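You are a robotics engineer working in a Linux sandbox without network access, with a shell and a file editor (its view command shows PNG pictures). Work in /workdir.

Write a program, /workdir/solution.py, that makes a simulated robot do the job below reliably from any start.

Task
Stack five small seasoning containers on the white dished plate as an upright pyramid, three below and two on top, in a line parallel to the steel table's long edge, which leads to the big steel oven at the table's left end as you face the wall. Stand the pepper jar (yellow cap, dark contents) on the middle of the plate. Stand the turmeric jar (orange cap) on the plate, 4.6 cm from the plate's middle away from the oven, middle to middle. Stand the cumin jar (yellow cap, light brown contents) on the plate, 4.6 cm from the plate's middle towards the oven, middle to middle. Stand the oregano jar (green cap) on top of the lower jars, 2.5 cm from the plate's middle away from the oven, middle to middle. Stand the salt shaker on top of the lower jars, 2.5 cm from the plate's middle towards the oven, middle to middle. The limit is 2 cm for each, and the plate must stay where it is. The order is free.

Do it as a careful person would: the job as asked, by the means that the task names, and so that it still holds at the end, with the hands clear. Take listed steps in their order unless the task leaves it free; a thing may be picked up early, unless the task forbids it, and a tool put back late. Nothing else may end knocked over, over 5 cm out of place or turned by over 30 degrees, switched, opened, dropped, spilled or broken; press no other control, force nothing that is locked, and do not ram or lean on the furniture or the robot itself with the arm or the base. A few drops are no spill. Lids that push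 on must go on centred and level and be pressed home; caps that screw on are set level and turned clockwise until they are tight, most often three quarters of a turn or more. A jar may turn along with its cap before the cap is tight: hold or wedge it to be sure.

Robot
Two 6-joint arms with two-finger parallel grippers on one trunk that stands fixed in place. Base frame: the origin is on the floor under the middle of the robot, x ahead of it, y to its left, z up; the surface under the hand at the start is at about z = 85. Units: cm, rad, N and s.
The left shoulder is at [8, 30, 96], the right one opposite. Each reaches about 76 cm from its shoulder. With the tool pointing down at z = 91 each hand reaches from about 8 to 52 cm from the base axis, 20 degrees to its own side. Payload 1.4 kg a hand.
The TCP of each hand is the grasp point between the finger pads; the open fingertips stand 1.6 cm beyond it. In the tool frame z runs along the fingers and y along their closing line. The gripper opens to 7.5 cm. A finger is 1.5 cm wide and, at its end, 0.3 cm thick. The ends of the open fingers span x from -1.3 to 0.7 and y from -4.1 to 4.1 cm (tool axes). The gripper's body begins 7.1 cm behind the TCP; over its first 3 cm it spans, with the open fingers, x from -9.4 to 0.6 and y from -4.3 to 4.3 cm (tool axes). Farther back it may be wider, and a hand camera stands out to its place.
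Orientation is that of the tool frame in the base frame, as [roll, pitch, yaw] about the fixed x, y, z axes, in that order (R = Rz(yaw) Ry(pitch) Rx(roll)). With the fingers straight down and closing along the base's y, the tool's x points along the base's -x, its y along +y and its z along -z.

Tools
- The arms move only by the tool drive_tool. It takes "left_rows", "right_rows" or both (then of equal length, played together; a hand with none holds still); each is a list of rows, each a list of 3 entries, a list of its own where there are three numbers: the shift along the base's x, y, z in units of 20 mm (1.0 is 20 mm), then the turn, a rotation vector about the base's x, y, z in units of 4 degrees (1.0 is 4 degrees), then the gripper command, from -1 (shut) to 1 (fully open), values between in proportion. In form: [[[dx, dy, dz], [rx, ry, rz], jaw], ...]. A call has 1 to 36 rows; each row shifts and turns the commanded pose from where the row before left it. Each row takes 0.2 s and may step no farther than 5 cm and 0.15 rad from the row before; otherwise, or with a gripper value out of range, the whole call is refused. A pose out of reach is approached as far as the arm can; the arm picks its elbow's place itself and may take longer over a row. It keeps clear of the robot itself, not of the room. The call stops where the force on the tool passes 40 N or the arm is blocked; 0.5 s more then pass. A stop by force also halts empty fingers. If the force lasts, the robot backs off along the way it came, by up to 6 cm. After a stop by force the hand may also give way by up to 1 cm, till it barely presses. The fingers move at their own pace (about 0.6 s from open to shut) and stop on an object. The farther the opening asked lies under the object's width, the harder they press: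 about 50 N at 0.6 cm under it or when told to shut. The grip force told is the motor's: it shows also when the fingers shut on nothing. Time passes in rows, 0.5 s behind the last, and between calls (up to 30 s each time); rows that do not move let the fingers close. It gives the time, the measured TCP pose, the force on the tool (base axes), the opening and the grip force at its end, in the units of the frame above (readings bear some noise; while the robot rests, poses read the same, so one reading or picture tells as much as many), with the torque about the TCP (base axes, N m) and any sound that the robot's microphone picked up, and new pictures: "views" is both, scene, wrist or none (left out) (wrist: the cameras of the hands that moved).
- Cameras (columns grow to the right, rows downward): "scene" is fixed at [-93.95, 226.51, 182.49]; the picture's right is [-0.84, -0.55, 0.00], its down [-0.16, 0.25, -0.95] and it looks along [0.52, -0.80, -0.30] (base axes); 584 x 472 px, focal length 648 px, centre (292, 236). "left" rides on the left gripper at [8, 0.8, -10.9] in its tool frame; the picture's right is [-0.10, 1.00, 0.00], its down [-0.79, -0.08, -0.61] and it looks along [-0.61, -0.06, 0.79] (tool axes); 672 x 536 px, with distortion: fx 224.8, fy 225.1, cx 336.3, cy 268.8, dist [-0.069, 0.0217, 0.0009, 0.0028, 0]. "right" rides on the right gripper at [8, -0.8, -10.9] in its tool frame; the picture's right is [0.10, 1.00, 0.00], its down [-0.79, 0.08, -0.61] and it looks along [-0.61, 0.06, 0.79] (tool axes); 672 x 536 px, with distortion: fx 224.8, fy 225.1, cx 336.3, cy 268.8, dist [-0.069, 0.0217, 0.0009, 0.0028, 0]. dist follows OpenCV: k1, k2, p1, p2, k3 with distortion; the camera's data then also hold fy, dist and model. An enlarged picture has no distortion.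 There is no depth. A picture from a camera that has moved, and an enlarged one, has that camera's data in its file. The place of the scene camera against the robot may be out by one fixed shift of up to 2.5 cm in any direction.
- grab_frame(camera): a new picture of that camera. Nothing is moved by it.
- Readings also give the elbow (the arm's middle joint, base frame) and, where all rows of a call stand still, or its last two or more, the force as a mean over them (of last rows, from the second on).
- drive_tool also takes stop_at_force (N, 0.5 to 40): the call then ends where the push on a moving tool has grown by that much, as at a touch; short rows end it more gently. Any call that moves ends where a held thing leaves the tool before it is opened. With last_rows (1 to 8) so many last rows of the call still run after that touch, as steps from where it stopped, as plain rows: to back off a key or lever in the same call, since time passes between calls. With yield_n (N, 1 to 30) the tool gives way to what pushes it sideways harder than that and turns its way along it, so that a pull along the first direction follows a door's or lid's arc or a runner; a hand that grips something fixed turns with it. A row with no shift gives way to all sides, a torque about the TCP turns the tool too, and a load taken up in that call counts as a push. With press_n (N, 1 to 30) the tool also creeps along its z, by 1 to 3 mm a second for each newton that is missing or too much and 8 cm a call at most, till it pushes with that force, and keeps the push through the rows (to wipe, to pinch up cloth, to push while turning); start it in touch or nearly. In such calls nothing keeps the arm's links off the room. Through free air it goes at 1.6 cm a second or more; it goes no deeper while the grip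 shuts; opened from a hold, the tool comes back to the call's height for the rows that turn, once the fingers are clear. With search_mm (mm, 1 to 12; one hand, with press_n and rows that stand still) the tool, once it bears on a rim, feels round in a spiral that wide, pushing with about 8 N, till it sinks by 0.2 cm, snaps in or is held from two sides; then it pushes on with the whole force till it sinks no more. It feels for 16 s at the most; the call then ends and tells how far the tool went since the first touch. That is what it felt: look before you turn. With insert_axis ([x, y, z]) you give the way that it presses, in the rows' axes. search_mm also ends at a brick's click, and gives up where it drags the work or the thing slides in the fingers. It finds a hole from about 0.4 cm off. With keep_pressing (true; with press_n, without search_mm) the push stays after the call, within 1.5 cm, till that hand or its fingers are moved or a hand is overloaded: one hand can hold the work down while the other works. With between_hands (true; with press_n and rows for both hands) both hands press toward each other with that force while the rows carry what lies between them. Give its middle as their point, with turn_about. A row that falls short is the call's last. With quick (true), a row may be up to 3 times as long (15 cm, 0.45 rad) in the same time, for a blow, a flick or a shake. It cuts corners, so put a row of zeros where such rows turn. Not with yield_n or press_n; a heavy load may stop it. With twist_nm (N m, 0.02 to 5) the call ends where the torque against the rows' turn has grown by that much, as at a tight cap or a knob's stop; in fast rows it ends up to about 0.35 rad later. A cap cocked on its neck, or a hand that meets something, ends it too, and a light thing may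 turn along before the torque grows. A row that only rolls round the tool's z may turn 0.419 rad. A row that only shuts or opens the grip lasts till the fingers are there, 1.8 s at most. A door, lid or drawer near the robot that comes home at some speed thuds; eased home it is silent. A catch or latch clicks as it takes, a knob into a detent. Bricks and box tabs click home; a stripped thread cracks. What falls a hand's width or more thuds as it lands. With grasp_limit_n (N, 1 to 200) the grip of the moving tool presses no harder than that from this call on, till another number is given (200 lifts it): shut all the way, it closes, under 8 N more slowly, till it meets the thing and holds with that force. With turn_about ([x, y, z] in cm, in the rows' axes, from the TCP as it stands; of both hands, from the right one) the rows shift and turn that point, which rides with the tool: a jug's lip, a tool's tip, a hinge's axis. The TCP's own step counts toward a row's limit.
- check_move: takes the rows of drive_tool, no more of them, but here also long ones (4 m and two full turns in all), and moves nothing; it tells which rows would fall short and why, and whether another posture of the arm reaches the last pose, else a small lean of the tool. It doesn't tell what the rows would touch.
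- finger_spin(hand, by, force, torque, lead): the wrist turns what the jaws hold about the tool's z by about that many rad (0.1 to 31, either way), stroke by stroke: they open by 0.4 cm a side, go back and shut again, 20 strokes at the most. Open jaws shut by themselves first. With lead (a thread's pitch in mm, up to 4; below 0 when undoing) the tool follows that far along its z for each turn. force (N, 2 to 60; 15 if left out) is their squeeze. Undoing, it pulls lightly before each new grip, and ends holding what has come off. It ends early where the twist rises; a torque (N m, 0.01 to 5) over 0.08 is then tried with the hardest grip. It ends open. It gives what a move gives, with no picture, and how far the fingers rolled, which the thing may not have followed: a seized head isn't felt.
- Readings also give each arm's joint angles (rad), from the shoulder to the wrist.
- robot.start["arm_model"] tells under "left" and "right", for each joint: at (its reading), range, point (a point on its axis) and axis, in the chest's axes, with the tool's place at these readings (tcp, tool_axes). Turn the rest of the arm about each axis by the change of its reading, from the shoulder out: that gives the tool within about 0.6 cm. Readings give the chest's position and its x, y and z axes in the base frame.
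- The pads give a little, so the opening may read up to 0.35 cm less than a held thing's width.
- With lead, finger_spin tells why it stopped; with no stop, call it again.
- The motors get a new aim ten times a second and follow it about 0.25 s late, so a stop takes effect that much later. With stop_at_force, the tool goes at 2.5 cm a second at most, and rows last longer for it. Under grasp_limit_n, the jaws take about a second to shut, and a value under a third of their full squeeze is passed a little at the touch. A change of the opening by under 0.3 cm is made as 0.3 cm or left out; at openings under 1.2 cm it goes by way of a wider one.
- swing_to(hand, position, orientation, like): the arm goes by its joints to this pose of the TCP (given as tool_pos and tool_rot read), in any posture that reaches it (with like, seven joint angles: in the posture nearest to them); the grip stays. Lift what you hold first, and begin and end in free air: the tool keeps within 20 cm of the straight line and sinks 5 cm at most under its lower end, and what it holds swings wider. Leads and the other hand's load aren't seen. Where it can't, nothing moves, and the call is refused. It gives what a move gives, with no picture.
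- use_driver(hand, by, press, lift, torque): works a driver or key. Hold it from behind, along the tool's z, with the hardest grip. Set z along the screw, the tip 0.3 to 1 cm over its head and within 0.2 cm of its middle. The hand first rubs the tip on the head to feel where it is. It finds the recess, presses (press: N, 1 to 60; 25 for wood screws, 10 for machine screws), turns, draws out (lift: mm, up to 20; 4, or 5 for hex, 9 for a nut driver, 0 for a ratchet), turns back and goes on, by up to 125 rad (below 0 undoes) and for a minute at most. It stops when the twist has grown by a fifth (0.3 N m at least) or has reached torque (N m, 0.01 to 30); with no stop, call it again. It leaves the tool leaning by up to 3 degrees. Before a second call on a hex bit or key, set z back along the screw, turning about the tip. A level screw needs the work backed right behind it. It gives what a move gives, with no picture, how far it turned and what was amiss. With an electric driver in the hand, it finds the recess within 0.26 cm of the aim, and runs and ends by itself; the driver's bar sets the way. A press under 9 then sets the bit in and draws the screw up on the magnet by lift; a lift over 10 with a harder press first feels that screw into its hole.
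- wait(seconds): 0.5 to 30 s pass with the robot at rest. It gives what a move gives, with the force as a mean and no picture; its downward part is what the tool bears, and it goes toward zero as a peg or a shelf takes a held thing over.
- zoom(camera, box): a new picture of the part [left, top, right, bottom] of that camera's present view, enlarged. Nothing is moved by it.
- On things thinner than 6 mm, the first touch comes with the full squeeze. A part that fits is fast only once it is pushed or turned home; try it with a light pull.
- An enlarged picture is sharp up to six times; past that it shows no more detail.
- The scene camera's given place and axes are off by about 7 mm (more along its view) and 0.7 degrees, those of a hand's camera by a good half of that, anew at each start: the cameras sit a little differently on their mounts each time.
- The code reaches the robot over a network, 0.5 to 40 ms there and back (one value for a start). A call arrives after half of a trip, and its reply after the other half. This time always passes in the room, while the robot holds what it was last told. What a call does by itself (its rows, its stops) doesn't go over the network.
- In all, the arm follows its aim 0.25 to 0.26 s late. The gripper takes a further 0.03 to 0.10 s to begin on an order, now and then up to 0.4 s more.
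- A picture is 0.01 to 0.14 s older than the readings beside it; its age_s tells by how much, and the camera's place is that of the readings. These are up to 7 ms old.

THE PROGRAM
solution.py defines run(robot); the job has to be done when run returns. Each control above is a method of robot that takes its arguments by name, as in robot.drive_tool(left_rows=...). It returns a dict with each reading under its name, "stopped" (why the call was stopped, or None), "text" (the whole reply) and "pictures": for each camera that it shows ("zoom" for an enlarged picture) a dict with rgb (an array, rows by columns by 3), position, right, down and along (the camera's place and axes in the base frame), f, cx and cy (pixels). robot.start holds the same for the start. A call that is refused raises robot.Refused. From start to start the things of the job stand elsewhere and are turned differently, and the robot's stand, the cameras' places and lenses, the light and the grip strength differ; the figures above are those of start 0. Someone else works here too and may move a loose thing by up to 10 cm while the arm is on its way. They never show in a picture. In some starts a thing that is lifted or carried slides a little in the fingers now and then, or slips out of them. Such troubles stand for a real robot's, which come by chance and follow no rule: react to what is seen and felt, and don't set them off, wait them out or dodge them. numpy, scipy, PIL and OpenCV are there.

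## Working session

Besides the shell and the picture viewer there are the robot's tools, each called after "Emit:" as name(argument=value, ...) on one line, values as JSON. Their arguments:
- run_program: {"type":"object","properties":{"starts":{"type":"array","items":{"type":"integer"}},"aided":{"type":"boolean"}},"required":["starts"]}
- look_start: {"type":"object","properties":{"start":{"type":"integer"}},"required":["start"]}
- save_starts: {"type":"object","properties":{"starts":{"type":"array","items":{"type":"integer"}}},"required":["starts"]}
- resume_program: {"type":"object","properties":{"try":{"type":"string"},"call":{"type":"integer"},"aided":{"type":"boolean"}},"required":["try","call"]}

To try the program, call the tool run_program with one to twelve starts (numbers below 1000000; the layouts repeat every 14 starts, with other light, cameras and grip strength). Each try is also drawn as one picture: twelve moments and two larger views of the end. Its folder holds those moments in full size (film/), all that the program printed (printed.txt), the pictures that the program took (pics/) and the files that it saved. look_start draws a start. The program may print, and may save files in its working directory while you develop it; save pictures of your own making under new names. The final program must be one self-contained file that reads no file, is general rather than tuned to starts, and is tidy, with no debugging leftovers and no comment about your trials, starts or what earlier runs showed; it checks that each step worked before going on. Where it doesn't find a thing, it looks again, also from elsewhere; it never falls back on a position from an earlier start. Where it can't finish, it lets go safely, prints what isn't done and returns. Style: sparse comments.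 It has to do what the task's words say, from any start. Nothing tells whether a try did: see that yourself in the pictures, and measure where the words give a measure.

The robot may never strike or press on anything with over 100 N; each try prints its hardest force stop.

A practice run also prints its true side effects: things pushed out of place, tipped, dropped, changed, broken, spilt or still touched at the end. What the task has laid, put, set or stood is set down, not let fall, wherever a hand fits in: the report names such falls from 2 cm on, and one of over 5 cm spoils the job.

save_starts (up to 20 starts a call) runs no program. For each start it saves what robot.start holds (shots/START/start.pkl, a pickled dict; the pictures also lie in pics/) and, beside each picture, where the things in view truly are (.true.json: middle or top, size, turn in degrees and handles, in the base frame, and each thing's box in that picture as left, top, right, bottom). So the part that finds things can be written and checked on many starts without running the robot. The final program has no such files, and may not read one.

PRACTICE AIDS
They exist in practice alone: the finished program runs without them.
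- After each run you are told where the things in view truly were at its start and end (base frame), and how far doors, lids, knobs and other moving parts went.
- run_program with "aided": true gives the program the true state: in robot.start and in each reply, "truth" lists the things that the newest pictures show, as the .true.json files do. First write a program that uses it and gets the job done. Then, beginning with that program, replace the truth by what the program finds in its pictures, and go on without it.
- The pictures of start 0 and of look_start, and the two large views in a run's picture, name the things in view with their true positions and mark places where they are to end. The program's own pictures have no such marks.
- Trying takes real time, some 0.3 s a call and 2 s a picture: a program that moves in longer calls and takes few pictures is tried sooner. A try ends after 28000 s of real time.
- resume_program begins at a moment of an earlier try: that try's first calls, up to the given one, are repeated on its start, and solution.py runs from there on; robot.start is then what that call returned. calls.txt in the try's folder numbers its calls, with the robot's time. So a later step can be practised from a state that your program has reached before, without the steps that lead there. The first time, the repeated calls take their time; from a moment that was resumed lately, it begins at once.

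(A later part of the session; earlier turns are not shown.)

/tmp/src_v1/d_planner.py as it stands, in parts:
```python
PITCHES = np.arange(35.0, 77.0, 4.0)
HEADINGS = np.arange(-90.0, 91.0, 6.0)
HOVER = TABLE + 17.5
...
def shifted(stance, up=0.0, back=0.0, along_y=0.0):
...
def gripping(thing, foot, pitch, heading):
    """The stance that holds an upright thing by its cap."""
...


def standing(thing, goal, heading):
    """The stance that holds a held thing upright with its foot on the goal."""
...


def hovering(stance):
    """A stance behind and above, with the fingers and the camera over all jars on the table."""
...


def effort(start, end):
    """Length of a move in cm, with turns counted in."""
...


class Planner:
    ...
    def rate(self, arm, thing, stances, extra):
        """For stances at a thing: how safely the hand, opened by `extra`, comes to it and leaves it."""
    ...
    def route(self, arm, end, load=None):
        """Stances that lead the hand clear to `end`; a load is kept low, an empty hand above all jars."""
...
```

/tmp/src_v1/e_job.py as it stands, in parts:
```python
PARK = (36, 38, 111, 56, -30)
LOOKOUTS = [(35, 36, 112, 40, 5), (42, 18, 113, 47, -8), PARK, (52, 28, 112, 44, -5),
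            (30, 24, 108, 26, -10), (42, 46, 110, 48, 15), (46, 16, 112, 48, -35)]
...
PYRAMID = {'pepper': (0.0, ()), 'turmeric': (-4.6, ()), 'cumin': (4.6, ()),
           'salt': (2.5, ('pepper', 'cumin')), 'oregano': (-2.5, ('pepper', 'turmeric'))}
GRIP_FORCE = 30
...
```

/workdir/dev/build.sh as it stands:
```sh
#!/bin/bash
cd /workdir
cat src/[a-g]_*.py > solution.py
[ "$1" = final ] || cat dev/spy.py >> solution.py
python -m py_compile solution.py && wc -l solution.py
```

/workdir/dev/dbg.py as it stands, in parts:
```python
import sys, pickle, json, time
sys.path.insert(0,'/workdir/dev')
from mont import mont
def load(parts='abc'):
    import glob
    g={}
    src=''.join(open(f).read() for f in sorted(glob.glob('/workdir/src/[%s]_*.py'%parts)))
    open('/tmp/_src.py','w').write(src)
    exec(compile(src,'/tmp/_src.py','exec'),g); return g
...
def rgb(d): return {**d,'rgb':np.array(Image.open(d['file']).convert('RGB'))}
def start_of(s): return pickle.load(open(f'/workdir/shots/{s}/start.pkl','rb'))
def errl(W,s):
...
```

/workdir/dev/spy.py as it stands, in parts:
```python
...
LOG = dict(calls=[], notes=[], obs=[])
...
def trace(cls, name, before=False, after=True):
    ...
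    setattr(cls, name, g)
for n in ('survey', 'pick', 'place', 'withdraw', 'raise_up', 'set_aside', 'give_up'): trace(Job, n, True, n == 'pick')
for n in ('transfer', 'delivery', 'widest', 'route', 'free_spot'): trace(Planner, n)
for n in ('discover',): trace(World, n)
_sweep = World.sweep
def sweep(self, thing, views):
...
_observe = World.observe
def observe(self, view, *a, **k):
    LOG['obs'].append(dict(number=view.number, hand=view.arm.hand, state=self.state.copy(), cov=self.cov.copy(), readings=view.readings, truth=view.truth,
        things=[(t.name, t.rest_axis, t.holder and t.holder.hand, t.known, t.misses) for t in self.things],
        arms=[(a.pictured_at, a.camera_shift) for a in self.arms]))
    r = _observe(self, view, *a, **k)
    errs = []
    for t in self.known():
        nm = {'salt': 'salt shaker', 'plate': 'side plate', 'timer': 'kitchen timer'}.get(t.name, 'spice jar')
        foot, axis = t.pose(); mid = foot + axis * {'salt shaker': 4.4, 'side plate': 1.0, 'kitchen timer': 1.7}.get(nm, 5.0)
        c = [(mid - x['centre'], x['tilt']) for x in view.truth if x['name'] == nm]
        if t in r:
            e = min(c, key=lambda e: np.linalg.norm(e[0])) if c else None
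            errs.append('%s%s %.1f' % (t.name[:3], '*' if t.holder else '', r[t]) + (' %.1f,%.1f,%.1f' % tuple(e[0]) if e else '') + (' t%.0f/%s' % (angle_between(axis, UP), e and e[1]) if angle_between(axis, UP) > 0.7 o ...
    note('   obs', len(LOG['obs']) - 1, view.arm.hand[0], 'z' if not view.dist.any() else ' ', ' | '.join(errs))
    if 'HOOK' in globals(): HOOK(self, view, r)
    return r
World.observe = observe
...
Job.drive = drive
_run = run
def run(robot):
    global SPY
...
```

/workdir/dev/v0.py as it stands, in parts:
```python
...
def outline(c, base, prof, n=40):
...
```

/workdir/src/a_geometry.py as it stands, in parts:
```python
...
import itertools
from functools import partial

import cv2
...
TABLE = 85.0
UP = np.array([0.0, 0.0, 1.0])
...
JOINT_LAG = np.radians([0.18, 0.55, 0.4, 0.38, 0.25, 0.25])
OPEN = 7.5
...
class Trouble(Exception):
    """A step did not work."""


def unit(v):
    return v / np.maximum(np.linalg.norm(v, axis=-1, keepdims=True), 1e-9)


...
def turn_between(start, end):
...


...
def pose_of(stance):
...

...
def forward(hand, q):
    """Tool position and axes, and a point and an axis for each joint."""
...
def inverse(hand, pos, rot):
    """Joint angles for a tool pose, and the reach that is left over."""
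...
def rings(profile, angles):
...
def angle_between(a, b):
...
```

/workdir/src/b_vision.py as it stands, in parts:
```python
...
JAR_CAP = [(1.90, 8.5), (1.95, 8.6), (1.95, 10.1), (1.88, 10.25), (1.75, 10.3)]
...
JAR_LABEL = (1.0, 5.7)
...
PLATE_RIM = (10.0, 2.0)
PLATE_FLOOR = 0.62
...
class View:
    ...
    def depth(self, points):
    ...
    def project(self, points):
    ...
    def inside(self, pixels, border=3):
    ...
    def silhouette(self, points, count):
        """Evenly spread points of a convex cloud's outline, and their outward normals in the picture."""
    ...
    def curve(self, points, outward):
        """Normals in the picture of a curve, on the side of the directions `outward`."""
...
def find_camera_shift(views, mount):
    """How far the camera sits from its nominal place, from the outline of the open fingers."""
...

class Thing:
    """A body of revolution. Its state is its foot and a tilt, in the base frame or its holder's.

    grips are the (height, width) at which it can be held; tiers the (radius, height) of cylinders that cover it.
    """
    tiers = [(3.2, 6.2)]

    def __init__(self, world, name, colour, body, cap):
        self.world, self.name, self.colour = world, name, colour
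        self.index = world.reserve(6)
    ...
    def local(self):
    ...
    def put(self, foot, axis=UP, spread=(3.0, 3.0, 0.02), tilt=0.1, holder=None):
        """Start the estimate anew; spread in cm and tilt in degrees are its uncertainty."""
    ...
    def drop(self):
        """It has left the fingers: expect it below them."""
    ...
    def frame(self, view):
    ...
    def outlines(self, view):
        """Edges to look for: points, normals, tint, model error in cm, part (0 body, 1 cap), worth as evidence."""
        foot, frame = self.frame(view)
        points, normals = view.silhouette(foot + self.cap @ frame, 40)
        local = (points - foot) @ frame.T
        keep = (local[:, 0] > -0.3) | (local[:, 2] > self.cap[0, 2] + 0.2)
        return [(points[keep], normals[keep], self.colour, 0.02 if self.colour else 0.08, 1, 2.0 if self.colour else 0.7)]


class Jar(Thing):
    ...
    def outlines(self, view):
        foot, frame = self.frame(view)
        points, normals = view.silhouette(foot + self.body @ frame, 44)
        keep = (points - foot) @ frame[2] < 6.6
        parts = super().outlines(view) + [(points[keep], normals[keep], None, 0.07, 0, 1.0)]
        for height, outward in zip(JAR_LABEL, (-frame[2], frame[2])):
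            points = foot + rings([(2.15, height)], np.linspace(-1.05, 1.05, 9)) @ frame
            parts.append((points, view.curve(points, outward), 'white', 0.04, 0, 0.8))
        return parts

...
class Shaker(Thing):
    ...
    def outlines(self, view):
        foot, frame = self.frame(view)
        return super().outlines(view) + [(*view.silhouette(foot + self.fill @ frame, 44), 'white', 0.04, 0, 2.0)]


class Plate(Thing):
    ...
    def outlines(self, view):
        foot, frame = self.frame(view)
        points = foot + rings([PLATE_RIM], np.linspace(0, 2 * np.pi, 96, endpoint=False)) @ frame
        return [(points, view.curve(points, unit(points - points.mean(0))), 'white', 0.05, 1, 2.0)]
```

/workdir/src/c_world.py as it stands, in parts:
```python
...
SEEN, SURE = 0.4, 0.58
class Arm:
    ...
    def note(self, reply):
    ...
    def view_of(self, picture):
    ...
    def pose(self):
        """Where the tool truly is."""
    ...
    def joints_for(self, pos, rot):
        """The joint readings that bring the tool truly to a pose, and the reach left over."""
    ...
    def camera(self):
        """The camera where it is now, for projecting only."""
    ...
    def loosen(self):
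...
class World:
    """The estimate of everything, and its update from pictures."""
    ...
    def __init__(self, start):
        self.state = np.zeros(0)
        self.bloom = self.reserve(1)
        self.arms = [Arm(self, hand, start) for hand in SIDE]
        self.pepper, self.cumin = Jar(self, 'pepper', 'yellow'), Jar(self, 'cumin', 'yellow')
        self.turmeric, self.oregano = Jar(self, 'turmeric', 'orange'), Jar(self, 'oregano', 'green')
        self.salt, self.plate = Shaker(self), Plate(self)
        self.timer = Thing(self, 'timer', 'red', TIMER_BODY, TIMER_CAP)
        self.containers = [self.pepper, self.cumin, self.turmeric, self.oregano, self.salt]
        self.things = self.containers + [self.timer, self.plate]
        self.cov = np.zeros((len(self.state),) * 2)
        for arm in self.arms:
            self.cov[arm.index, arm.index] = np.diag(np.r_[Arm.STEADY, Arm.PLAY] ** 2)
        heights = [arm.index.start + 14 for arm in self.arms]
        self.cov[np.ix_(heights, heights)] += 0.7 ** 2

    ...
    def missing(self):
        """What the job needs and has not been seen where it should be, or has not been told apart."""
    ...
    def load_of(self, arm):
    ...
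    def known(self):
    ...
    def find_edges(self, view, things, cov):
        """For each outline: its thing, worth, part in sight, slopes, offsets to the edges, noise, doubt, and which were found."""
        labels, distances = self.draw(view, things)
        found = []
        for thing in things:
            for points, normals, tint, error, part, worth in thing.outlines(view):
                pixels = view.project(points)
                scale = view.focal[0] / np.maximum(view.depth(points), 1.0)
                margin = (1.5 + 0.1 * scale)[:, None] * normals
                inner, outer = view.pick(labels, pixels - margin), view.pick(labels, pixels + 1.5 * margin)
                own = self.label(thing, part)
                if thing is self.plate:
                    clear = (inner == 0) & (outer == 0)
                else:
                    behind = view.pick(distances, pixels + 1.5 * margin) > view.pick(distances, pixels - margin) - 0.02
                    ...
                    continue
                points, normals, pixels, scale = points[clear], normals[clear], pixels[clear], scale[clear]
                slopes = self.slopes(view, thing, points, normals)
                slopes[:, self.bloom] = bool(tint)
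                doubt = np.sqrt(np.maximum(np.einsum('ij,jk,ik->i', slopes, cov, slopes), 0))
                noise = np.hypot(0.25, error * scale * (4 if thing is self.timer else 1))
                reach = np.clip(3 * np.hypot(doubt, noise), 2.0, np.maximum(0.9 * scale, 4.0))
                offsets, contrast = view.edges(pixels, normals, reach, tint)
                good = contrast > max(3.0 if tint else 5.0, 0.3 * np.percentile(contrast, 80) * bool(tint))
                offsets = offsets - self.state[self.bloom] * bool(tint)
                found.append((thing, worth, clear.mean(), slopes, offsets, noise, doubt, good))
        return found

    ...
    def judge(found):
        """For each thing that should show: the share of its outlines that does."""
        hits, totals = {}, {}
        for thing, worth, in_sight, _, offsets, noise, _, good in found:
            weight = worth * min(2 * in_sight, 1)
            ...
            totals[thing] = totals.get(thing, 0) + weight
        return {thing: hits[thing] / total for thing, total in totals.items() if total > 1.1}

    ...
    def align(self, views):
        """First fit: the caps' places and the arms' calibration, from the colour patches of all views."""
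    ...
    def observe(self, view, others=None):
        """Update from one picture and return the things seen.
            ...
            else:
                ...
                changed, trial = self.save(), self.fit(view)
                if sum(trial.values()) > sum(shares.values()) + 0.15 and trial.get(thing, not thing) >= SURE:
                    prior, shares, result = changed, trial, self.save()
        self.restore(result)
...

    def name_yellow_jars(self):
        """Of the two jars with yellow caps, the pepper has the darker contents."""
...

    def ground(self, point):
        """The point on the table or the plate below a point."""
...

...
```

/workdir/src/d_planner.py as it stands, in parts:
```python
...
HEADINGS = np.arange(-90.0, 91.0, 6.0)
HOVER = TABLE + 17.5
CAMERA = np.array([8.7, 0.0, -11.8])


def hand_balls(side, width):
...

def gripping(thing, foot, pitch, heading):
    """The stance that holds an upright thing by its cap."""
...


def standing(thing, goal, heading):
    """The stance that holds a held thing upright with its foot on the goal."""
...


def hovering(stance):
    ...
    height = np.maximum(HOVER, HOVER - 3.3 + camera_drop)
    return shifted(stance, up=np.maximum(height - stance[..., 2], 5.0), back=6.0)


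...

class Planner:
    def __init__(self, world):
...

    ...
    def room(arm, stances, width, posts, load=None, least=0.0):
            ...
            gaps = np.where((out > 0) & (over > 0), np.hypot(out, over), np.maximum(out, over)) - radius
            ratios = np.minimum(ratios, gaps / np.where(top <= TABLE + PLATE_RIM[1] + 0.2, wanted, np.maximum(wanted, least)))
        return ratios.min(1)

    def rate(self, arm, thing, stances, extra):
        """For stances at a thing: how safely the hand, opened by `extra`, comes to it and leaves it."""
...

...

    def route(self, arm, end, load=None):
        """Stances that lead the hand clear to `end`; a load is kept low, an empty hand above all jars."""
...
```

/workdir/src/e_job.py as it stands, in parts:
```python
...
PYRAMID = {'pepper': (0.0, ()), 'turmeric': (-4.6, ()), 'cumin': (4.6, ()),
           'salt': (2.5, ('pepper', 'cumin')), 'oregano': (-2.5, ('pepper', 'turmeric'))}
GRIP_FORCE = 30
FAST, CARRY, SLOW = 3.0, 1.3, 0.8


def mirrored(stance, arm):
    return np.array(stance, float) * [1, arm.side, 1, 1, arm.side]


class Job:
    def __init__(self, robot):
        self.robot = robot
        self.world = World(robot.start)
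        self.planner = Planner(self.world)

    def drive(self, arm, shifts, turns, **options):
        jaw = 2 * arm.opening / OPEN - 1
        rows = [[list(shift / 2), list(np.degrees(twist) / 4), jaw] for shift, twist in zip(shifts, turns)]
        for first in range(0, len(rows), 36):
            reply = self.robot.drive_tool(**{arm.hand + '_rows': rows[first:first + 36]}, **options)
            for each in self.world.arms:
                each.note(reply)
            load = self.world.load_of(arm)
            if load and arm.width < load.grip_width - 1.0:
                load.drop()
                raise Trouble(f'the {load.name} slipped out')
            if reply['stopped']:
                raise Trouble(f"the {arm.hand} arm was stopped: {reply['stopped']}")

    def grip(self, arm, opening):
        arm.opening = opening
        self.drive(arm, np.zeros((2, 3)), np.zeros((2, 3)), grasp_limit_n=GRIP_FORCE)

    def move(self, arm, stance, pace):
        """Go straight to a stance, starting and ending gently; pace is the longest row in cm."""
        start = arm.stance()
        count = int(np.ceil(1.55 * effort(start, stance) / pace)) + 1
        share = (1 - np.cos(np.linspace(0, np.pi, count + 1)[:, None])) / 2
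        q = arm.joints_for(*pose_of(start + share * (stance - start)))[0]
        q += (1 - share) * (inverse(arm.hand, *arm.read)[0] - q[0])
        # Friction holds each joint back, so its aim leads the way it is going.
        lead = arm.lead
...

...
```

```bash
cd /workdir && cat > dev/ed.py <<'E'
def sub(path, old, new):
    path='/workdir/src/'+path if not path.startswith('/') else path
    s=open(path).read(); assert s.count(old)==1,(path,old,s.count(old)); open(path,'w').write(s.replace(old,new))
def between(path, start, end, new):
    path='/workdir/src/'+path
    s=open(path).read(); i=s.index(start); j=s.index(end,i) if end else len(s); open(path,'w').write(s[:i]+new+s[j:])
A,B,C,D,J='a_geometry.py','b_vision.py','c_world.py','d_planner.py','e_job.py'
E
python - <<'E'
import sys; sys.path.insert(0,'/workdir/dev')
from ed import *
sub(C,"""                if sum(trial.values()) > sum(shares.values()) + 0.15 and trial.get(thing, not thing) >= SURE:
""","""                gain = sum(share - shares.get(each, 0 if each is thing else share) for each, share in trial.items())
                if gain > 0.15 and trial.get(thing, not thing) >= SURE:
""")
sub(B,"""        return [(points[keep], normals[keep], self.colour, 0.02 if self.colour else 0.08, 1, 2.0 if self.colour else 0.7)]
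""","""        shaded = self.holder is view.arm and view.pick(view.hsv, view.project(foot + frame[2] * self.cap_height))[2] < 0.3
        if self.colour and not shaded:
            return [Outline(points[keep], normals[keep], self.colour, 0.02, 1, 2.0)]
        return [Outline(points[keep], normals[keep], None, 0.08, 1, 0.7)]
""")
sub(B,"""        \"\"\"Edges to look for: points, normals, tint, model error in cm, part (0 body, 1 cap), worth as evidence.\"\"\"
""","")
sub(B,"""class Thing:
""","""# An edge to look for. error is the model's in cm, part is 0 for the body and 1 for the cap, worth its weight as evidence.
Outline = namedtuple('Outline', 'points normals tint error part worth optional', defaults=[False])


class Thing:
""")
between(B,"        keep = (points - foot) @ frame[2] < 6.6","        return parts","""        heights = (points - foot) @ frame[2]
        parts = super().outlines(view)
        for keep in (heights < 0.6, (heights >= 0.6) & (heights < 6.6)):
            parts.append(Outline(points[keep], normals[keep], None, 0.07, 0, 0.6))
        for height, outward in zip(JAR_LABEL, (-frame[2], frame[2])):
            points = foot + rings([(2.15, height)], np.linspace(-1.05, 1.05, 9)) @ frame
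            parts.append(Outline(points, view.curve(points, outward), 'white', 0.04, 0, 0.8, optional=True))
""")
sub(B,"[(*view.silhouette(foot + self.fill @ frame, 44), 'white', 0.04, 0, 2.0)]","[Outline(*view.silhouette(foot + self.fill @ frame, 44), 'white', 0.04, 0, 2.0)]")
sub(B,"[(points, view.curve(points, unit(points - points.mean(0))), 'white', 0.05, 1, 2.0)]","[Outline(points, view.curve(points, unit(points - points.mean(0))), 'white', 0.05, 1, 2.0)]")
sub(A,"from functools import partial\n","from collections import namedtuple\nfrom functools import partial\n")
sub(C,"""            for points, normals, tint, error, part, worth in thing.outlines(view):
""","""            for outline in thing.outlines(view):
                points, normals, tint, error, part = outline[:5]
""")
sub(C,"found.append((thing, worth, clear.mean(),","found.append((thing, outline, clear.mean(),")
sub(C,"its thing, worth, part in sight,","its thing, itself, the part in sight,")
sub(C,"good = contrast > max(3.0 if tint else 5.0, 0.3 * np.percentile(contrast, 80) * bool(tint))",
"good = contrast > max(9.0 if outline.optional else 3.0 if tint else 5.0, 0.3 * np.percentile(contrast, 80) * bool(tint))")
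between(C,"        for thing, worth, in_sight","        return {thing: hits","""        for thing, outline, in_sight, _, offsets, noise, _, good in found:
            share = np.mean(good & (abs(offsets) < 0.4 + 2.5 * noise))
            weight = outline.worth * min(2 * in_sight, 1) * (share if outline.optional else 1)
            hits[thing] = hits.get(thing, 0) + weight * share
            totals[thing] = totals.get(thing, 0) + weight
""")

# planner
between(D,"def gripping(","def standing(",'''def gripping(point, pitch, heading):
    """The stance that holds a thing round a point of its axis."""
    return shifted(np.stack(np.broadcast_arrays(*point, pitch, heading), -1), back=0.3)


def backed(stance, distance):
    return shifted(stance, up=0.65 * distance, back=0.75 * distance)


''')
sub(D,"""    return shifted(stance, up=np.maximum(height - stance[..., 2], 5.0), back=6.0)""","""    return shifted(stance, up=np.maximum(height - stance[..., 2], 5.0), back=6.5)""")
sub(D,"HOVER = TABLE + 17.5\n","HOVER = TABLE + 17.5\nNEAR = 5.0\nCARRY_HEIGHT = 2.2\n")
sub(D,"            ratios = np.minimum(ratios, gaps / np.where(top <= TABLE + PLATE_RIM[1] + 0.2, wanted, np.maximum(wanted, least)))",
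"            ratios = np.minimum(ratios, gaps / np.maximum(wanted, least * np.interp(top - TABLE, [0, 2, 6], [0.5, 0.75, 1.0])))")
between(D,"    def rate(","    def route(",'''    def rate(self, arm, thing, stances, width):
        """For stances at a thing: how safely the hand, opened to a width, comes to it and leaves it."""
        flat = stances.reshape(-1, 5)
        near, hover = backed(flat, NEAR), hovering(flat)
        ease = np.min([self.ease(arm, stage) for stage in (flat, shifted(flat, up=3.5), hover)], 0)
        rating, fit = np.full(len(flat), -9.0), ease > 0
        if fit.any():
            posts = self.posts(arm, [thing])
            stages = flat, (flat + near) / 2, near, (near + hover) / 2
            room = np.min([self.room(arm, stage[fit], width, posts) for stage in stages], 0)
            rating[fit] = np.minimum(room, 1 + 0.2 * np.minimum(room - 1, 2)) + 0.5 * (np.minimum(ease[fit], 1) - 1)
        straight = np.degrees(np.arctan2(flat[:, 1] - 30 * arm.side, flat[:, 0] - 6))
        return (rating - 0.001 * abs(flat[:, 4] - straight) - 0.002 * abs(straight)).reshape(stances.shape[:-1])

    def transfer(self, thing, foot, goal):
        """The best way to bring a standing thing to a goal; the grip on the body is the safer if it fits."""
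        grid = np.meshgrid(PITCHES, HEADINGS, indexing='ij')
        options = []
        for (height, width), bonus in zip(thing.grips, (0.8, 0.0)):
            picks, places = gripping(foot + UP * height, *grid), gripping(goal + UP * height, *grid)
            for arm in self.world.arms:
                pick = self.rate(arm, thing, picks, width + 2.2)
                place = self.rate(arm, thing, places, width + 0.9).max(1, keepdims=True)
                worst = np.minimum(pick, place)
                score = worst + 0.3 * (pick + place) - 0.0003 * (grid[0] - 50) ** 2 + bonus * (worst > 0.6)
                best = np.unravel_index(score.argmax(), score.shape)
                options.append((score[best], Grasp(worst[best], arm, height, width, *picks[best][3:])))
        return max(options, key=lambda option: option[0])[1]

    def delivery(self, thing, goal):
        """The rating and the heading of the best way to stand a held thing on a goal."""
        arm = thing.holder
        rating = self.rate(arm, thing, standing(thing, goal, HEADINGS), arm.width + 0.9)
        best = np.argmax(rating - 0.0005 * abs(HEADINGS - arm.stance()[4]))
        return rating[best], HEADINGS[best]

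    def widest(self, arm, stance, thing, width, extras):
        """The widest opening that keeps the fingers off the neighbours."""
        posts = self.posts(arm, [thing])
        stances = np.array([backed(stance, distance) for distance in (0, 1.2, 2.5, NEAR)])
        fitting = [extra for extra in extras if self.room(arm, stances, width + extra, posts).min() > 0.5 + 0.2 * extra]
        return min(width + max(fitting, default=min(extras)), OPEN)

    def free_spots(self, thing, near):
        """Places on the table, well apart from all else, the nearest to a point first."""
        low, high = self.world.extent
        spots = np.stack(np.meshgrid(*(np.arange(a + 2.5, b - 2.4, 3.0) for a, b in zip(low, high)), [TABLE]), -1).reshape(-1, 3)
        spots = np.r_[[np.r_[np.clip(near[:2], low + 2.5, high - 2.5), TABLE]], spots]
        for x, y, radius, _, _ in self.posts(None, [thing])[1:]:
            spots = spots[np.hypot(spots[:, 0] - x, spots[:, 1] - y) > radius + 5.5]
        return spots[np.argsort(np.linalg.norm(spots - near, axis=1))]

''')
sub(D,"class Planner:","Grasp = namedtuple('Grasp', 'rating arm height width pitch heading')\n\n\nclass Planner:")
sub(D,"""        start = arm.stance()
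        posts = self.posts(arm, floor""","""        start = arm.stance()
        posts = self.posts(arm, floor""")

between(J,"GRIP_FORCE = 30",None,'''GRIP_FORCE = 30
FAST, CARRY, SLOW = 3.0, 1.3, 0.8


def mirrored(stance, arm):
    return np.array(stance, float) * [1, arm.side, 1, 1, arm.side]


class Hands:
    """Moving and looking."""

    def __init__(self, robot):
        self.robot = robot
        self.world = World(robot.start)
        self.planner = Planner(self.world)

    def drive(self, arm, shifts, turns, **options):
        jaw = 2 * arm.opening / OPEN - 1
        rows = [[list(shift / 2), list(np.degrees(twist) / 4), jaw] for shift, twist in zip(shifts, turns)]
        for first in range(0, len(rows), 36):
            reply = self.robot.drive_tool(**{arm.hand + '_rows': rows[first:first + 36]}, **options)
            for each in self.world.arms:
                each.note(reply)
            load = self.world.load_of(arm)
            if load and arm.width < EMPTY:
                load.drop()
                raise Trouble(f'the {load.name} slipped out')
            if reply['stopped']:
                arm.lead = np.zeros(6)
                raise Trouble(f"the {arm.hand} arm was stopped: {reply['stopped']}")

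    def grip(self, arm, opening):
        arm.opening = opening
        self.drive(arm, np.zeros((2, 3)), np.zeros((2, 3)), grasp_limit_n=GRIP_FORCE)

    def move(self, arm, stance, pace, **options):
        """Go straight to a stance, starting and ending gently; pace is the longest row in cm."""
        start = arm.stance()
        length = effort(start, stance)
        share = (1 - np.cos(np.linspace(0, np.pi, int(np.ceil(1.55 * length / pace)) + 2)[:, None])) / 2
        q = arm.joints_for(*pose_of(start + share * (stance - start)))[0]
        q += (1 - share) * (inverse(arm.hand, *arm.read)[0] - q[0])
        # Friction holds each joint back, so its aim leads the way it is going.
        lead, gain = arm.lead, np.interp(length, [0.5, 2.0], [0.3, 2.5])
        for row, step in enumerate(np.diff(q, axis=0), 1):
            arm.lead = np.clip(arm.lead + gain * step, -JOINT_LAG, JOINT_LAG)
            q[row] += arm.lead - lead
        pos, rot = forward(arm.hand, q)[:2]
        self.drive(arm, np.diff(pos, axis=0), turn_between(rot[:-1], rot[1:]), **options)

    def settle(self, arm, stance, tolerance, pace=SLOW):
        """The joints stop short of their aim, so move again until the readings agree."""
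        for _ in range(5):
            miss = arm.stance() - stance
            if np.linalg.norm(miss[:3]) < tolerance and abs(miss[3:]).max() < 1 + 3 * tolerance:
                break
            self.move(arm, stance, pace)

    def travel(self, arm, stance):
        """Bring an empty hand to a stance."""
        if effort(arm.stance(), stance) > 2.5:
            for corner in self.planner.route(arm, stance):
                if effort(arm.stance(), corner) > 1.5:
                    self.move(arm, corner, FAST)

    def park(self, arm):
        self.travel(arm, mirrored(PARK, arm))

    def picture(self, arm):
        return arm.view_of(self.robot.grab_frame(camera=arm.hand)['pictures'][arm.hand])

    def look(self, arm, seek=False):
        """Update the estimate from this arm's camera. Returns the things that were seen."""
        return self.world.observe(self.picture(arm), [] if seek else None)

    def watch(self, arm, point):
        """Like look, with an enlarged picture around a point."""
        view = arm.camera()
        pixel = view.project(point)
        if view.depth(point) < 5 or not view.inside(pixel, 20):
            return set()
        half = np.clip(15 * view.focal[0] / view.depth(point), 48, 150) * np.array([1.2, 1.0])
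        pixel = np.clip(pixel, half, view.size - half)
        box = [int(value) for value in np.r_[pixel - half, pixel + half]]
        return self.world.observe(arm.view_of(self.robot.zoom(camera=arm.hand, box=box)['pictures']['zoom']))

    def survey(self):
        """Raise the hands, find where their cameras sit, and make the first map."""
        world, views = self.world, []
        for arm in world.arms:
            fingers = [arm.start_view]
            for stance in (shifted(arm.stance(), up=11), mirrored(LOOKOUTS[0], arm)):
                self.move(arm, stance, FAST)
                fingers.append(self.picture(arm))
            arm.camera_shift = find_camera_shift(fingers, arm.mount)
            views.append(fingers[-1])
        for lookout in LOOKOUTS[1:3]:
            for arm in world.arms:
                self.move(arm, mirrored(lookout, arm), FAST)
                views.append(self.picture(arm))
        world.align(views)
        for view in views:
            world.observe(view)
        for view in views:
            world.observe(view, views)

    def search(self):
        """Look from one place after another until nothing is missing."""
        world, views = self.world, []
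        for lookout in [PARK] + LOOKOUTS:
            if not world.missing():
                break
            for arm in world.arms:
                self.travel(arm, mirrored(lookout, arm))
                views.append(self.picture(arm))
                world.observe(views[-1], views)
        if world.missing():
            raise Lost('not found: ' + ', '.join(thing.name for thing in world.missing()))
        world.take_stock()


class Job(Hands):
    def __init__(self, robot):
        super().__init__(robot)
        self.placings = Counter()

    def pick(self, thing, grasp):
        arm, planned = grasp.arm, thing.foot

        def stance(distance=0.0):
            foot, axis = thing.pose()
            return backed(gripping(foot + axis * grasp.height, grasp.pitch, grasp.heading), distance)

        def confirm(spread):
            thing.loosen((spread, spread, 0.0))
            if thing not in self.look(arm, seek=True) or np.linalg.norm(thing.foot - planned) > 2.0:
                raise Trouble(f'the {thing.name} is not where it was')

        self.park(self.world.other(arm))
        self.travel(arm, hovering(stance()))
        confirm(0.5)
        self.grip(arm, self.planner.widest(arm, stance(), thing, grasp.width, (1.6, 2.2, 3.2)))
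        self.settle(arm, stance(NEAR), 0.6, CARRY)
        confirm(0.2)
        self.settle(arm, stance(), 0.5)
        confirm(0.1)
        self.settle(arm, stance(), 0.3)
        self.grip(arm, 0.0)
        if abs(arm.width - grasp.width) > 0.6:
            self.grip(arm, grasp.width + 1.6)
            thing.misses += 1
            raise Trouble(f'the fingers missed the {thing.name}')
        thing.put(*thing.pose(), spread=0.25, tilt=2.0, holder=arm)
        self.settle(arm, shifted(arm.stance(), up=CARRY_HEIGHT), 0.6)

    def check_hold(self, thing, seek=False):
        """See that a thing is still held safely. Returns all that was seen."""
        arm = thing.holder
        seen = self.look(arm, seek)
        if thing not in seen:
            seen |= self.watch(self.world.other(arm), thing.foot + UP * 4)
        if thing not in seen:
            raise Trouble(f'the {thing.name} is not seen in the hand')
        return seen

    def carry(self, thing, stance_now):
        """Bring a load to stance_now(); plan anew whenever it slides or something else has moved."""
        world, arm = self.world, thing.holder

        def layout():
            return np.array([each.local()[0] for each in world.things])

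        self.check_hold(thing, seek=True)
        for _ in range(6):
            clearance = thing.foot[2] - world.ground(thing.foot)[2]
            if clearance < CARRY_HEIGHT - 0.7:
                self.settle(arm, shifted(arm.stance(), up=CARRY_HEIGHT - clearance), 0.5)
            end, planned = stance_now(), layout()
            for corner in self.planner.route(arm, end, thing):
                if effort(arm.stance(), corner) > 1.0:
                    self.settle(arm, corner, 0.9, CARRY)
                    self.check_hold(thing, seek=thing.foot[2] < TABLE + 6)
                    if (np.linalg.norm(layout() - planned, axis=1) > np.where([each.holder for each in world.things], 0.7, 1.5)).any():
                        break
            else:
                return
        raise Trouble(f'the {thing.name} does not stay put in the hand')

    def place(self, thing, goal_now, needs=(), away=0):
        """Stand the held thing on goal_now(), which hangs on the things `needs`; come in from the side `away` along y."""
        arm, observer = thing.holder, self.world.other(thing.holder)
        heading = None

        def stance(up=0.0, aside=0.0):
            return shifted(standing(thing, goal_now(), heading), up=up, along_y=aside * away)

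        def approach():
            nonlocal heading
            rating, heading = self.planner.delivery(thing, goal_now())
            if rating < 0.2 or needs and self.world.held_at(thing) > thing.height - 0.2:
                raise Trouble(f'the {thing.name} has to be taken anew')
            return stance(3.0 if needs and goal_now()[2] < TABLE + 2 else 2.2, 1.8)

        def check():
            self.check_hold(thing)
            self.watch(observer, goal_now() + UP * 3)
            if any(other.misses > 2 for other in needs) or np.linalg.norm(goal_now() - planned) > 1.5:
                raise Trouble(f'the place of the {thing.name} has changed')

        self.carry(thing, approach)
        planned = goal_now()
        self.watch(observer, planned + UP * 3)
        if any(other.misses for other in needs):
            check()
        self.settle(arm, stance(1.0, 0.4), 0.5)
        for _ in range(3):
            check()
            if np.linalg.norm((arm.stance() - stance())[:2]) < 0.25:
                break
            self.settle(arm, stance(0.7), 0.25)
        for _ in range(3):
            self.move(arm, stance(-0.15), SLOW / 2)
            check()
            if thing.foot[2] < goal_now()[2] + 0.2:
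                break
        self.release(thing, goal_now()[2])
        self.watch(observer, thing.foot + UP * 3)

    def release(self, thing, height):
        arm = thing.holder
        opening = self.planner.widest(arm, arm.stance(), thing, arm.width, (0.9, 1.4, 2.0, 2.8))
        thing.put(np.r_[thing.foot[:2], height], spread=(0.25, 0.25, 0.1), tilt=1.5)
        self.grip(arm, opening)
        self.withdraw(arm)
        self.look(arm)

    def withdraw(self, arm):
        start = arm.stance()
        if start[2] < HOVER - 2 or self.planner.room(arm, start[None], OPEN, self.planner.posts(arm), least=1.8)[0] < 1:
            if arm.opening:
                self.move(arm, backed(start, NEAR), SLOW)
                self.move(arm, hovering(start), FAST)
            else:
                self.move(arm, shifted(start, up=max(HOVER - start[2], 4.0)), CARRY)
        self.grip(arm, OPEN)

    def set_aside(self, thing):
        """Stand a held thing on the nearest free place of the table."""
        for spot in self.planner.free_spots(thing, thing.foot)[:25]:
            if self.planner.delivery(thing, spot)[0] > 0.6:
                return self.place(thing, lambda: spot)
        raise Trouble(f'no free place for the {thing.name}')

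    def lower_blindly(self, thing):
        """Last resort: go down until the thing meets something, and let go."""
        arm, ground = thing.holder, self.world.ground(thing.foot)[2]
        with suppress(Trouble):
            self.move(arm, shifted(arm.stance(), up=ground - thing.foot[2] - 0.3), SLOW, stop_at_force=10)
        if thing.holder:
            self.release(thing, ground)

    def free_hands(self):
        for arm in self.world.arms:
            for way in (self.set_aside, self.set_aside, self.lower_blindly):
                if self.world.load_of(arm):
                    with suppress(Trouble):
                        self.grip(arm, 0.0)
                        way(self.world.load_of(arm))
            self.withdraw(arm)

    def supports(self, thing):
        return [getattr(self.world, name) for name in PYRAMID[thing.name][1]]

    def goal(self, thing):
        """Where a container's foot belongs, with a little air to its neighbours."""
        along, supports = PYRAMID[thing.name][0], self.supports(thing)
        if supports:
            tops = [foot + axis * JAR_CAP[-1][1] for foot, axis in map(Thing.pose, supports)]
            middle = np.mean(tops, 0)
            return np.array([middle[0], middle[1] + 0.2 * np.sign(along), max(top[2] for top in tops)])
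        middle = (self.world.pepper if along else self.world.plate).foot
        return np.array([middle[0], middle[1] + along + 0.2 * np.sign(along), TABLE + PLATE_FLOOR])

    def in_place(self, thing):
        along, supports = PYRAMID[thing.name]
        foot, axis = thing.pose()
        miss = foot - self.world.plate.foot - [0, along, PLATE_FLOOR + JAR_CAP[-1][1] * bool(supports)]
        return not thing.missing and np.linalg.norm(miss[:2]) < 1.6 and abs(miss[2]) < 0.8 and angle_between(axis, UP) < 8

    def in_the_way(self, thing):
        """The containers that rest on a thing or keep it from its goal, the highest first."""
        goal, found = self.goal(thing), []
        for other in self.world.containers:
            over = [np.linalg.norm((other.foot - foot)[:2]) < 4.2 and other.foot[2] > foot[2] + 5 for foot in (thing.foot, goal)]
            beside = not self.in_place(other) and np.linalg.norm(other.foot - goal) < 6.0
            if other is not thing and (any(over) or beside):
                found.append(other)
        return sorted(found, key=lambda other: -other.foot[2])

    def undone(self):
        """What is left to do, in order. While nothing is on top, the lower row is held to a closer limit."""
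        world = self.world
        stacked = any(thing.foot[2] > TABLE + 5 for thing in world.containers)
        return [thing for thing in (getattr(world, name) for name in PYRAMID) if not self.in_place(thing)
                or not stacked and self.placings[thing] < 3 and np.linalg.norm(thing.foot - self.goal(thing)) > 0.8]

    def shift(self, thing, spots, then=None):
        """Stand a thing on the best of some free spots, to be moved on from there to `then`."""
        def rating(spot):
            legs = [(thing.foot, spot)] + ([(spot, then)] if then is not None else [])
            return min(min(self.planner.transfer(thing, *leg).rating for leg in legs), 1.0)

        if not len(spots):
            raise Lost(f'no free place for the {thing.name}')
        spot = max(spots, key=rating)
        self.pick(thing, self.planner.transfer(thing, thing.foot, spot))
        self.place(thing, lambda: spot)

    def advance(self, thing):
        """One step towards a container's goal."""
        world, planner = self.world, self.planner
        while self.in_the_way(thing):
            other = self.in_the_way(thing)[0]
            other = next((top for top in self.in_the_way(other) if top.foot[2] > other.foot[2] + 5), other)
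            return self.shift(other, planner.free_spots(other, other.foot - [12, 0, 0])[:30:5])
        goal, along = self.goal(thing), PYRAMID[thing.name][0]
        grasp = planner.transfer(thing, thing.foot, goal)
        if grasp.rating < 0.4:
            return self.shift(thing, planner.free_spots(thing, np.array([50.0, 0.0, TABLE]))[:60:6], goal)
        self.pick(thing, grasp)
        self.place(thing, lambda: self.goal(thing), self.supports(thing) or [world.pepper if along else world.plate], np.sign(along))
        self.placings[thing] += 1

    def work(self):
        world = self.world
        self.survey()
        for _ in range(MOST_STEPS):
            try:
                self.free_hands()
                for arm in world.arms:
                    self.park(arm)
                self.search()
                if not self.undone():
                    for arm in world.arms:
                        self.park(arm)
                        self.look(arm, seek=True)
                    if not self.undone() and not world.missing():
                        return
                else:
                    self.advance(self.undone()[0])
            except Trouble as trouble:
                print(trouble)
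        raise Lost('too many tries')

    def give_up(self, reason):
        with suppress(Trouble, self.robot.Refused):
            self.free_hands()
            for arm in self.world.arms:
                self.park(arm)
        print(f'Stopped, {reason}. Not in place:', ', '.join(thing.name for thing in self.world.containers if not self.in_place(thing)))


def run(robot):
    job = Job(robot)
    try:
        job.work()
        print('The pyramid stands.')
    except (Lost, Trouble, robot.Refused) as reason:
        job.give_up(reason)
''')
sub(J,"GRIP_FORCE = 30\n","GRIP_FORCE = 30\nEMPTY = 2.4\nMOST_STEPS = 30\n")
sub(J,"""           'salt': (2.5, ('pepper', 'cumin')), 'oregano': (-2.5, ('pepper', 'turmeric'))}""","""           'oregano': (-2.5, ('pepper', 'turmeric')), 'salt': (2.5, ('pepper', 'cumin'))}""")
sub(A,"from collections import namedtuple\n","from collections import Counter, namedtuple\nfrom contextlib import suppress\n")
sub(A,'''    """A step did not work."""
''','''    """A step did not work."""


class Lost(Exception):
    """The job cannot be finished."""
''')
between(C,"    def name_yellow_jars","    def ground",'''    def take_stock(self):
        """Name the yellow-capped jars (the pepper is the darker), and note how far the table is known to reach."""
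        if np.median(self.pepper.shades) > np.median(self.cumin.shades):
            self.pepper, self.cumin = self.cumin, self.pepper
            self.pepper.name, self.cumin.name = 'pepper', 'cumin'
        for thing in self.known():
            if thing.upright:
                radius = min(thing.radius, 6.0)
                self.extent = np.minimum(self.extent[0], thing.foot[:2] - radius), np.maximum(self.extent[1], thing.foot[:2] + radius)

    @staticmethod
    def held_at(thing):
        """How far up a held thing the fingers are."""
        foot, axis = thing.local()
        return -foot @ axis

''')
sub(C,"""        self.cov = np.zeros((len(self.state),) * 2)
""","""        self.extent = np.array([np.inf, -20.0]), np.array([-np.inf, 20.0])
        self.cov = np.zeros((len(self.state),) * 2)
""")
E
cat > dev/t13.py <<'E'
import sys; sys.path.insert(0,'/workdir/dev')
from dbg import *
from layouts import layout
for s in range(14):
    st=pickle.load(open(f'shots/{s}/start.pkl','rb')); W=World(st); P=Planner(W)
    for k,v in layout(s).items(): getattr(W,k).put(np.r_[v,85.])
    def setarm(a,stance): a.read=pose_of(stance)
    park=lambda a:mirrored(PARK,a)
    out=[]; t0=time.time()
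    for name,dy,z in (('pepper',0,.62),('turmeric',-4.8,.62),('cumin',4.8,.62),('oregano',-2.6,10.92),('salt',2.6,10.92)):
        for a in W.arms: setarm(a,park(a))
        t=getattr(W,name); goal=W.plate.foot+[0,dy,z]
        G=P.transfer(t,t.foot,goal); a=G.arm; g=gripping(t.foot+UP*G.height,G.pitch,G.heading)
        try:
            w1=P.widest(a,g,t,G.width,(1.6,2.2,3.2)); p1=P.route(a,hovering(g)); setarm(a,g); a.width=G.width
            t.put(t.foot,holder=a); setarm(a,shifted(g,up=2.2)); h2=P.delivery(t,goal)[1]; e=standing(t,goal,h2)
            p2=P.route(a,shifted(e,up=3 if z<2 else 2.2,along_y=1.8*np.sign(dy)),t)
            w2=P.widest(a,e,t,G.width,(0.9,1.4,2.0,2.8))
            out.append('%s %s%s %.1f p%d %d>%d z%s'%(name[:3],a.hand[0],'B' if G.height<6 else 'C',G.rating,G.pitch,G.heading,h2,','.join('%.0f'%x for x in np.unique(np.round(p2[:,2]-85-G.height)))))
        except Trouble as x: out.append('%s %s %.2f %s'%(name[:3],a.hand[0],G.rating,x))
        t.put(goal); a.width=7.5
    print(s,' | '.join(out),round(time.time()-t0,1))
E
python dev/t13.py
```

```text
0 pep lB 1.3 p51 -24>-6 z4 | tur rC 0.7 p71 24>54 z2,4 | cum lC 1.0 p47 12>-54 z2,4 | ore lB 1.3 p51 -24>-12 z2,13 | sal lB 1.0 p51 18>-54 z2,13 1.2
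1 pep lB 1.2 p51 -42>-18 z2,4 | tur rC 0.8 p75 6>78 z2,4 | cum lB 1.1 p59 12>-66 z2,4 | ore lB 1.3 p51 -36>-18 z2,13 | sal lB 1.1 p55 0>-60 z4,13 1.1
2 pep rB 1.3 p51 24>36 z2,4 | tur rB 1.3 p51 6>78 z2,4 | cum lB 1.3 p51 -6>-78 z2,4 | ore rB 0.6 p59 24>36 z4,13 | sal lB 1.3 p51 0>-78 z2,13 1.2
3 pep rB 1.3 p51 24>36 z2,4 | tur rB 1.3 p55 0>78 z2,4 | cum lB 1.2 p51 12>-72 z2,4 | ore rB 1.2 p55 12>36 z2,13 | sal lB 1.2 p51 6>-72 z2,13 1.1
4 pep rB 0.8 p59 6>30 z2,4 | tur rC 1.0 p75 6>60 z2,4 | cum lB 0.6 p59 -6>-60 z2,4 | ore rC 1.1 p75 12>24 z4,13 | sal lC 0.9 p67 0>-12 z4,13 0.7
5 pep rB 1.2 p51 -42>30 z2,4 | tur rB 1.2 p55 6>72 z2,4 | cum lB 0.9 p43 0>-60 z4,6 | ore rC 1.1 p71 18>30 z4,13 | sal lB 1.1 p55 -6>-60 z4,13 1.3
6 pep rB 1.3 p51 12>30 z2,4 | tur rB 1.2 p51 -6>72 z2,4 | cum lB 1.1 p51 -18>-72 z2,4 | ore rB 1.3 p51 0>30 z2,13 | sal lB 1.1 p55 -6>-66 z4,13 1.1
7 pep rB 1.3 p51 24>54 z2,4 | tur rB 1.3 p51 24>78 z2,4 | cum lB 1.2 p51 0>-72 z2,4 | ore lB 1.0 p51 -48>-30 z12,13 | sal lB 1.2 p51 12>-72 z2,13 1.4
8 pep rB 1.4 p51 -12>12 z2,4 | tur rB 1.1 p47 -12>66 z2,4 | cum lB 0.8 p47 -48>-54 z4,6 | ore rB 1.4 p51 0>12 z12,13 | sal lB 0.6 p59 -36>-60 z4,13 1.3
9 pep lB 1.3 p51 -36>-24 z2,4 | tur rB 1.1 p55 0>66 z2,4 | cum lB 1.1 p51 12>-66 z2,4 | ore rB 1.1 p59 12>36 z2,13 | sal lB 1.1 p55 6>-60 z2,13 1.0
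10 pep rB 1.4 p51 -6>18 z2,4 | tur rB 1.1 p55 -18>66 z2,4 | cum lB 1.0 p59 -24>-66 z2,4 | ore rC 1.2 p71 0>18 z4,13 | sal rC 0.9 p63 42>-12 z4,13 0.9
11 pep rB 1.4 p51 0>18 z2,4 | tur rB 1.1 p47 -6>66 z2,4 | cum lB 1.0 p55 -42>-84 z2,4 | ore rB 1.4 p51 6>12 z12,13 | sal lB 0.7 p55 -30>-60 z4,13 1.2
12 pep lB 1.3 p51 -36>-6 z2,4 | tur rC 0.9 p75 36>60 z2,4 | cum lB 0.9 p59 18>-60 z2,4 | ore lB 1.0 p59 6>-6 z12,13 | sal lB 1.0 p51 30>-54 z4,13 1.2
13 pep lB 1.3 p43 -36>-24 z2,4 | tur rB 1.0 p59 -30>72 z2,4 | cum lB 0.8 p47 -18>-54 z2,4 | ore rB 1.3 p55 6>42 z2,13 | sal lB 1.2 p51 0>-72 z4,13 1.2
```

```bash
cd /workdir && python - <<'E'
import sys; sys.path.insert(0,'/workdir/dev')
from ed import *
S='/workdir/dev/spy.py'
sub(S,"for n in ('survey', 'pick', 'place', 'withdraw', 'raise_up', 'set_aside', 'give_up'): trace(Job, n, True, n == 'pick')","for n in ('survey', 'pick', 'place', 'withdraw', 'raise_up', 'set_aside', 'give_up', 'shift', 'release', 'lower_blindly', 'stand_up'): trace(Job, n, True, False)")
sub(S,"for n in ('discover',): trace(World, n)\n","")
sub(S,"    r = _observe(self, view, *a, **k)\n","    seen = _observe(self, view, *a, **k); r = self.shares\n")
sub(S,"""HOOK(self, view, r)
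    return r""","""HOOK(self, view, r)
    return seen""")
sub(S,"_run = run\n","""_print = print
def print(*a): note('!!', *a); _print('[%d]' % len(LOG['calls']), *a)
_put = Thing.put
_run = run
""")
E
cat > dev/n.sh <<'E'
#!/bin/bash
# n.sh run from to [grep -v pattern]
awk -v a=${2:-0} -v b=${3:-99999} '{n=substr($1,2)+0} n>=a && n<=b' /workdir/runs/$1/notes.txt | grep -v -E "${4:-zzzz}" | cut -c1-${W:-200} | sed 's/  */ /g; s/-0\.0\b/0/g; s/\b0\.0\b/0/g'
E
chmod +x dev/n.sh; dev/build.sh
```

```text
1632 solution.py
```

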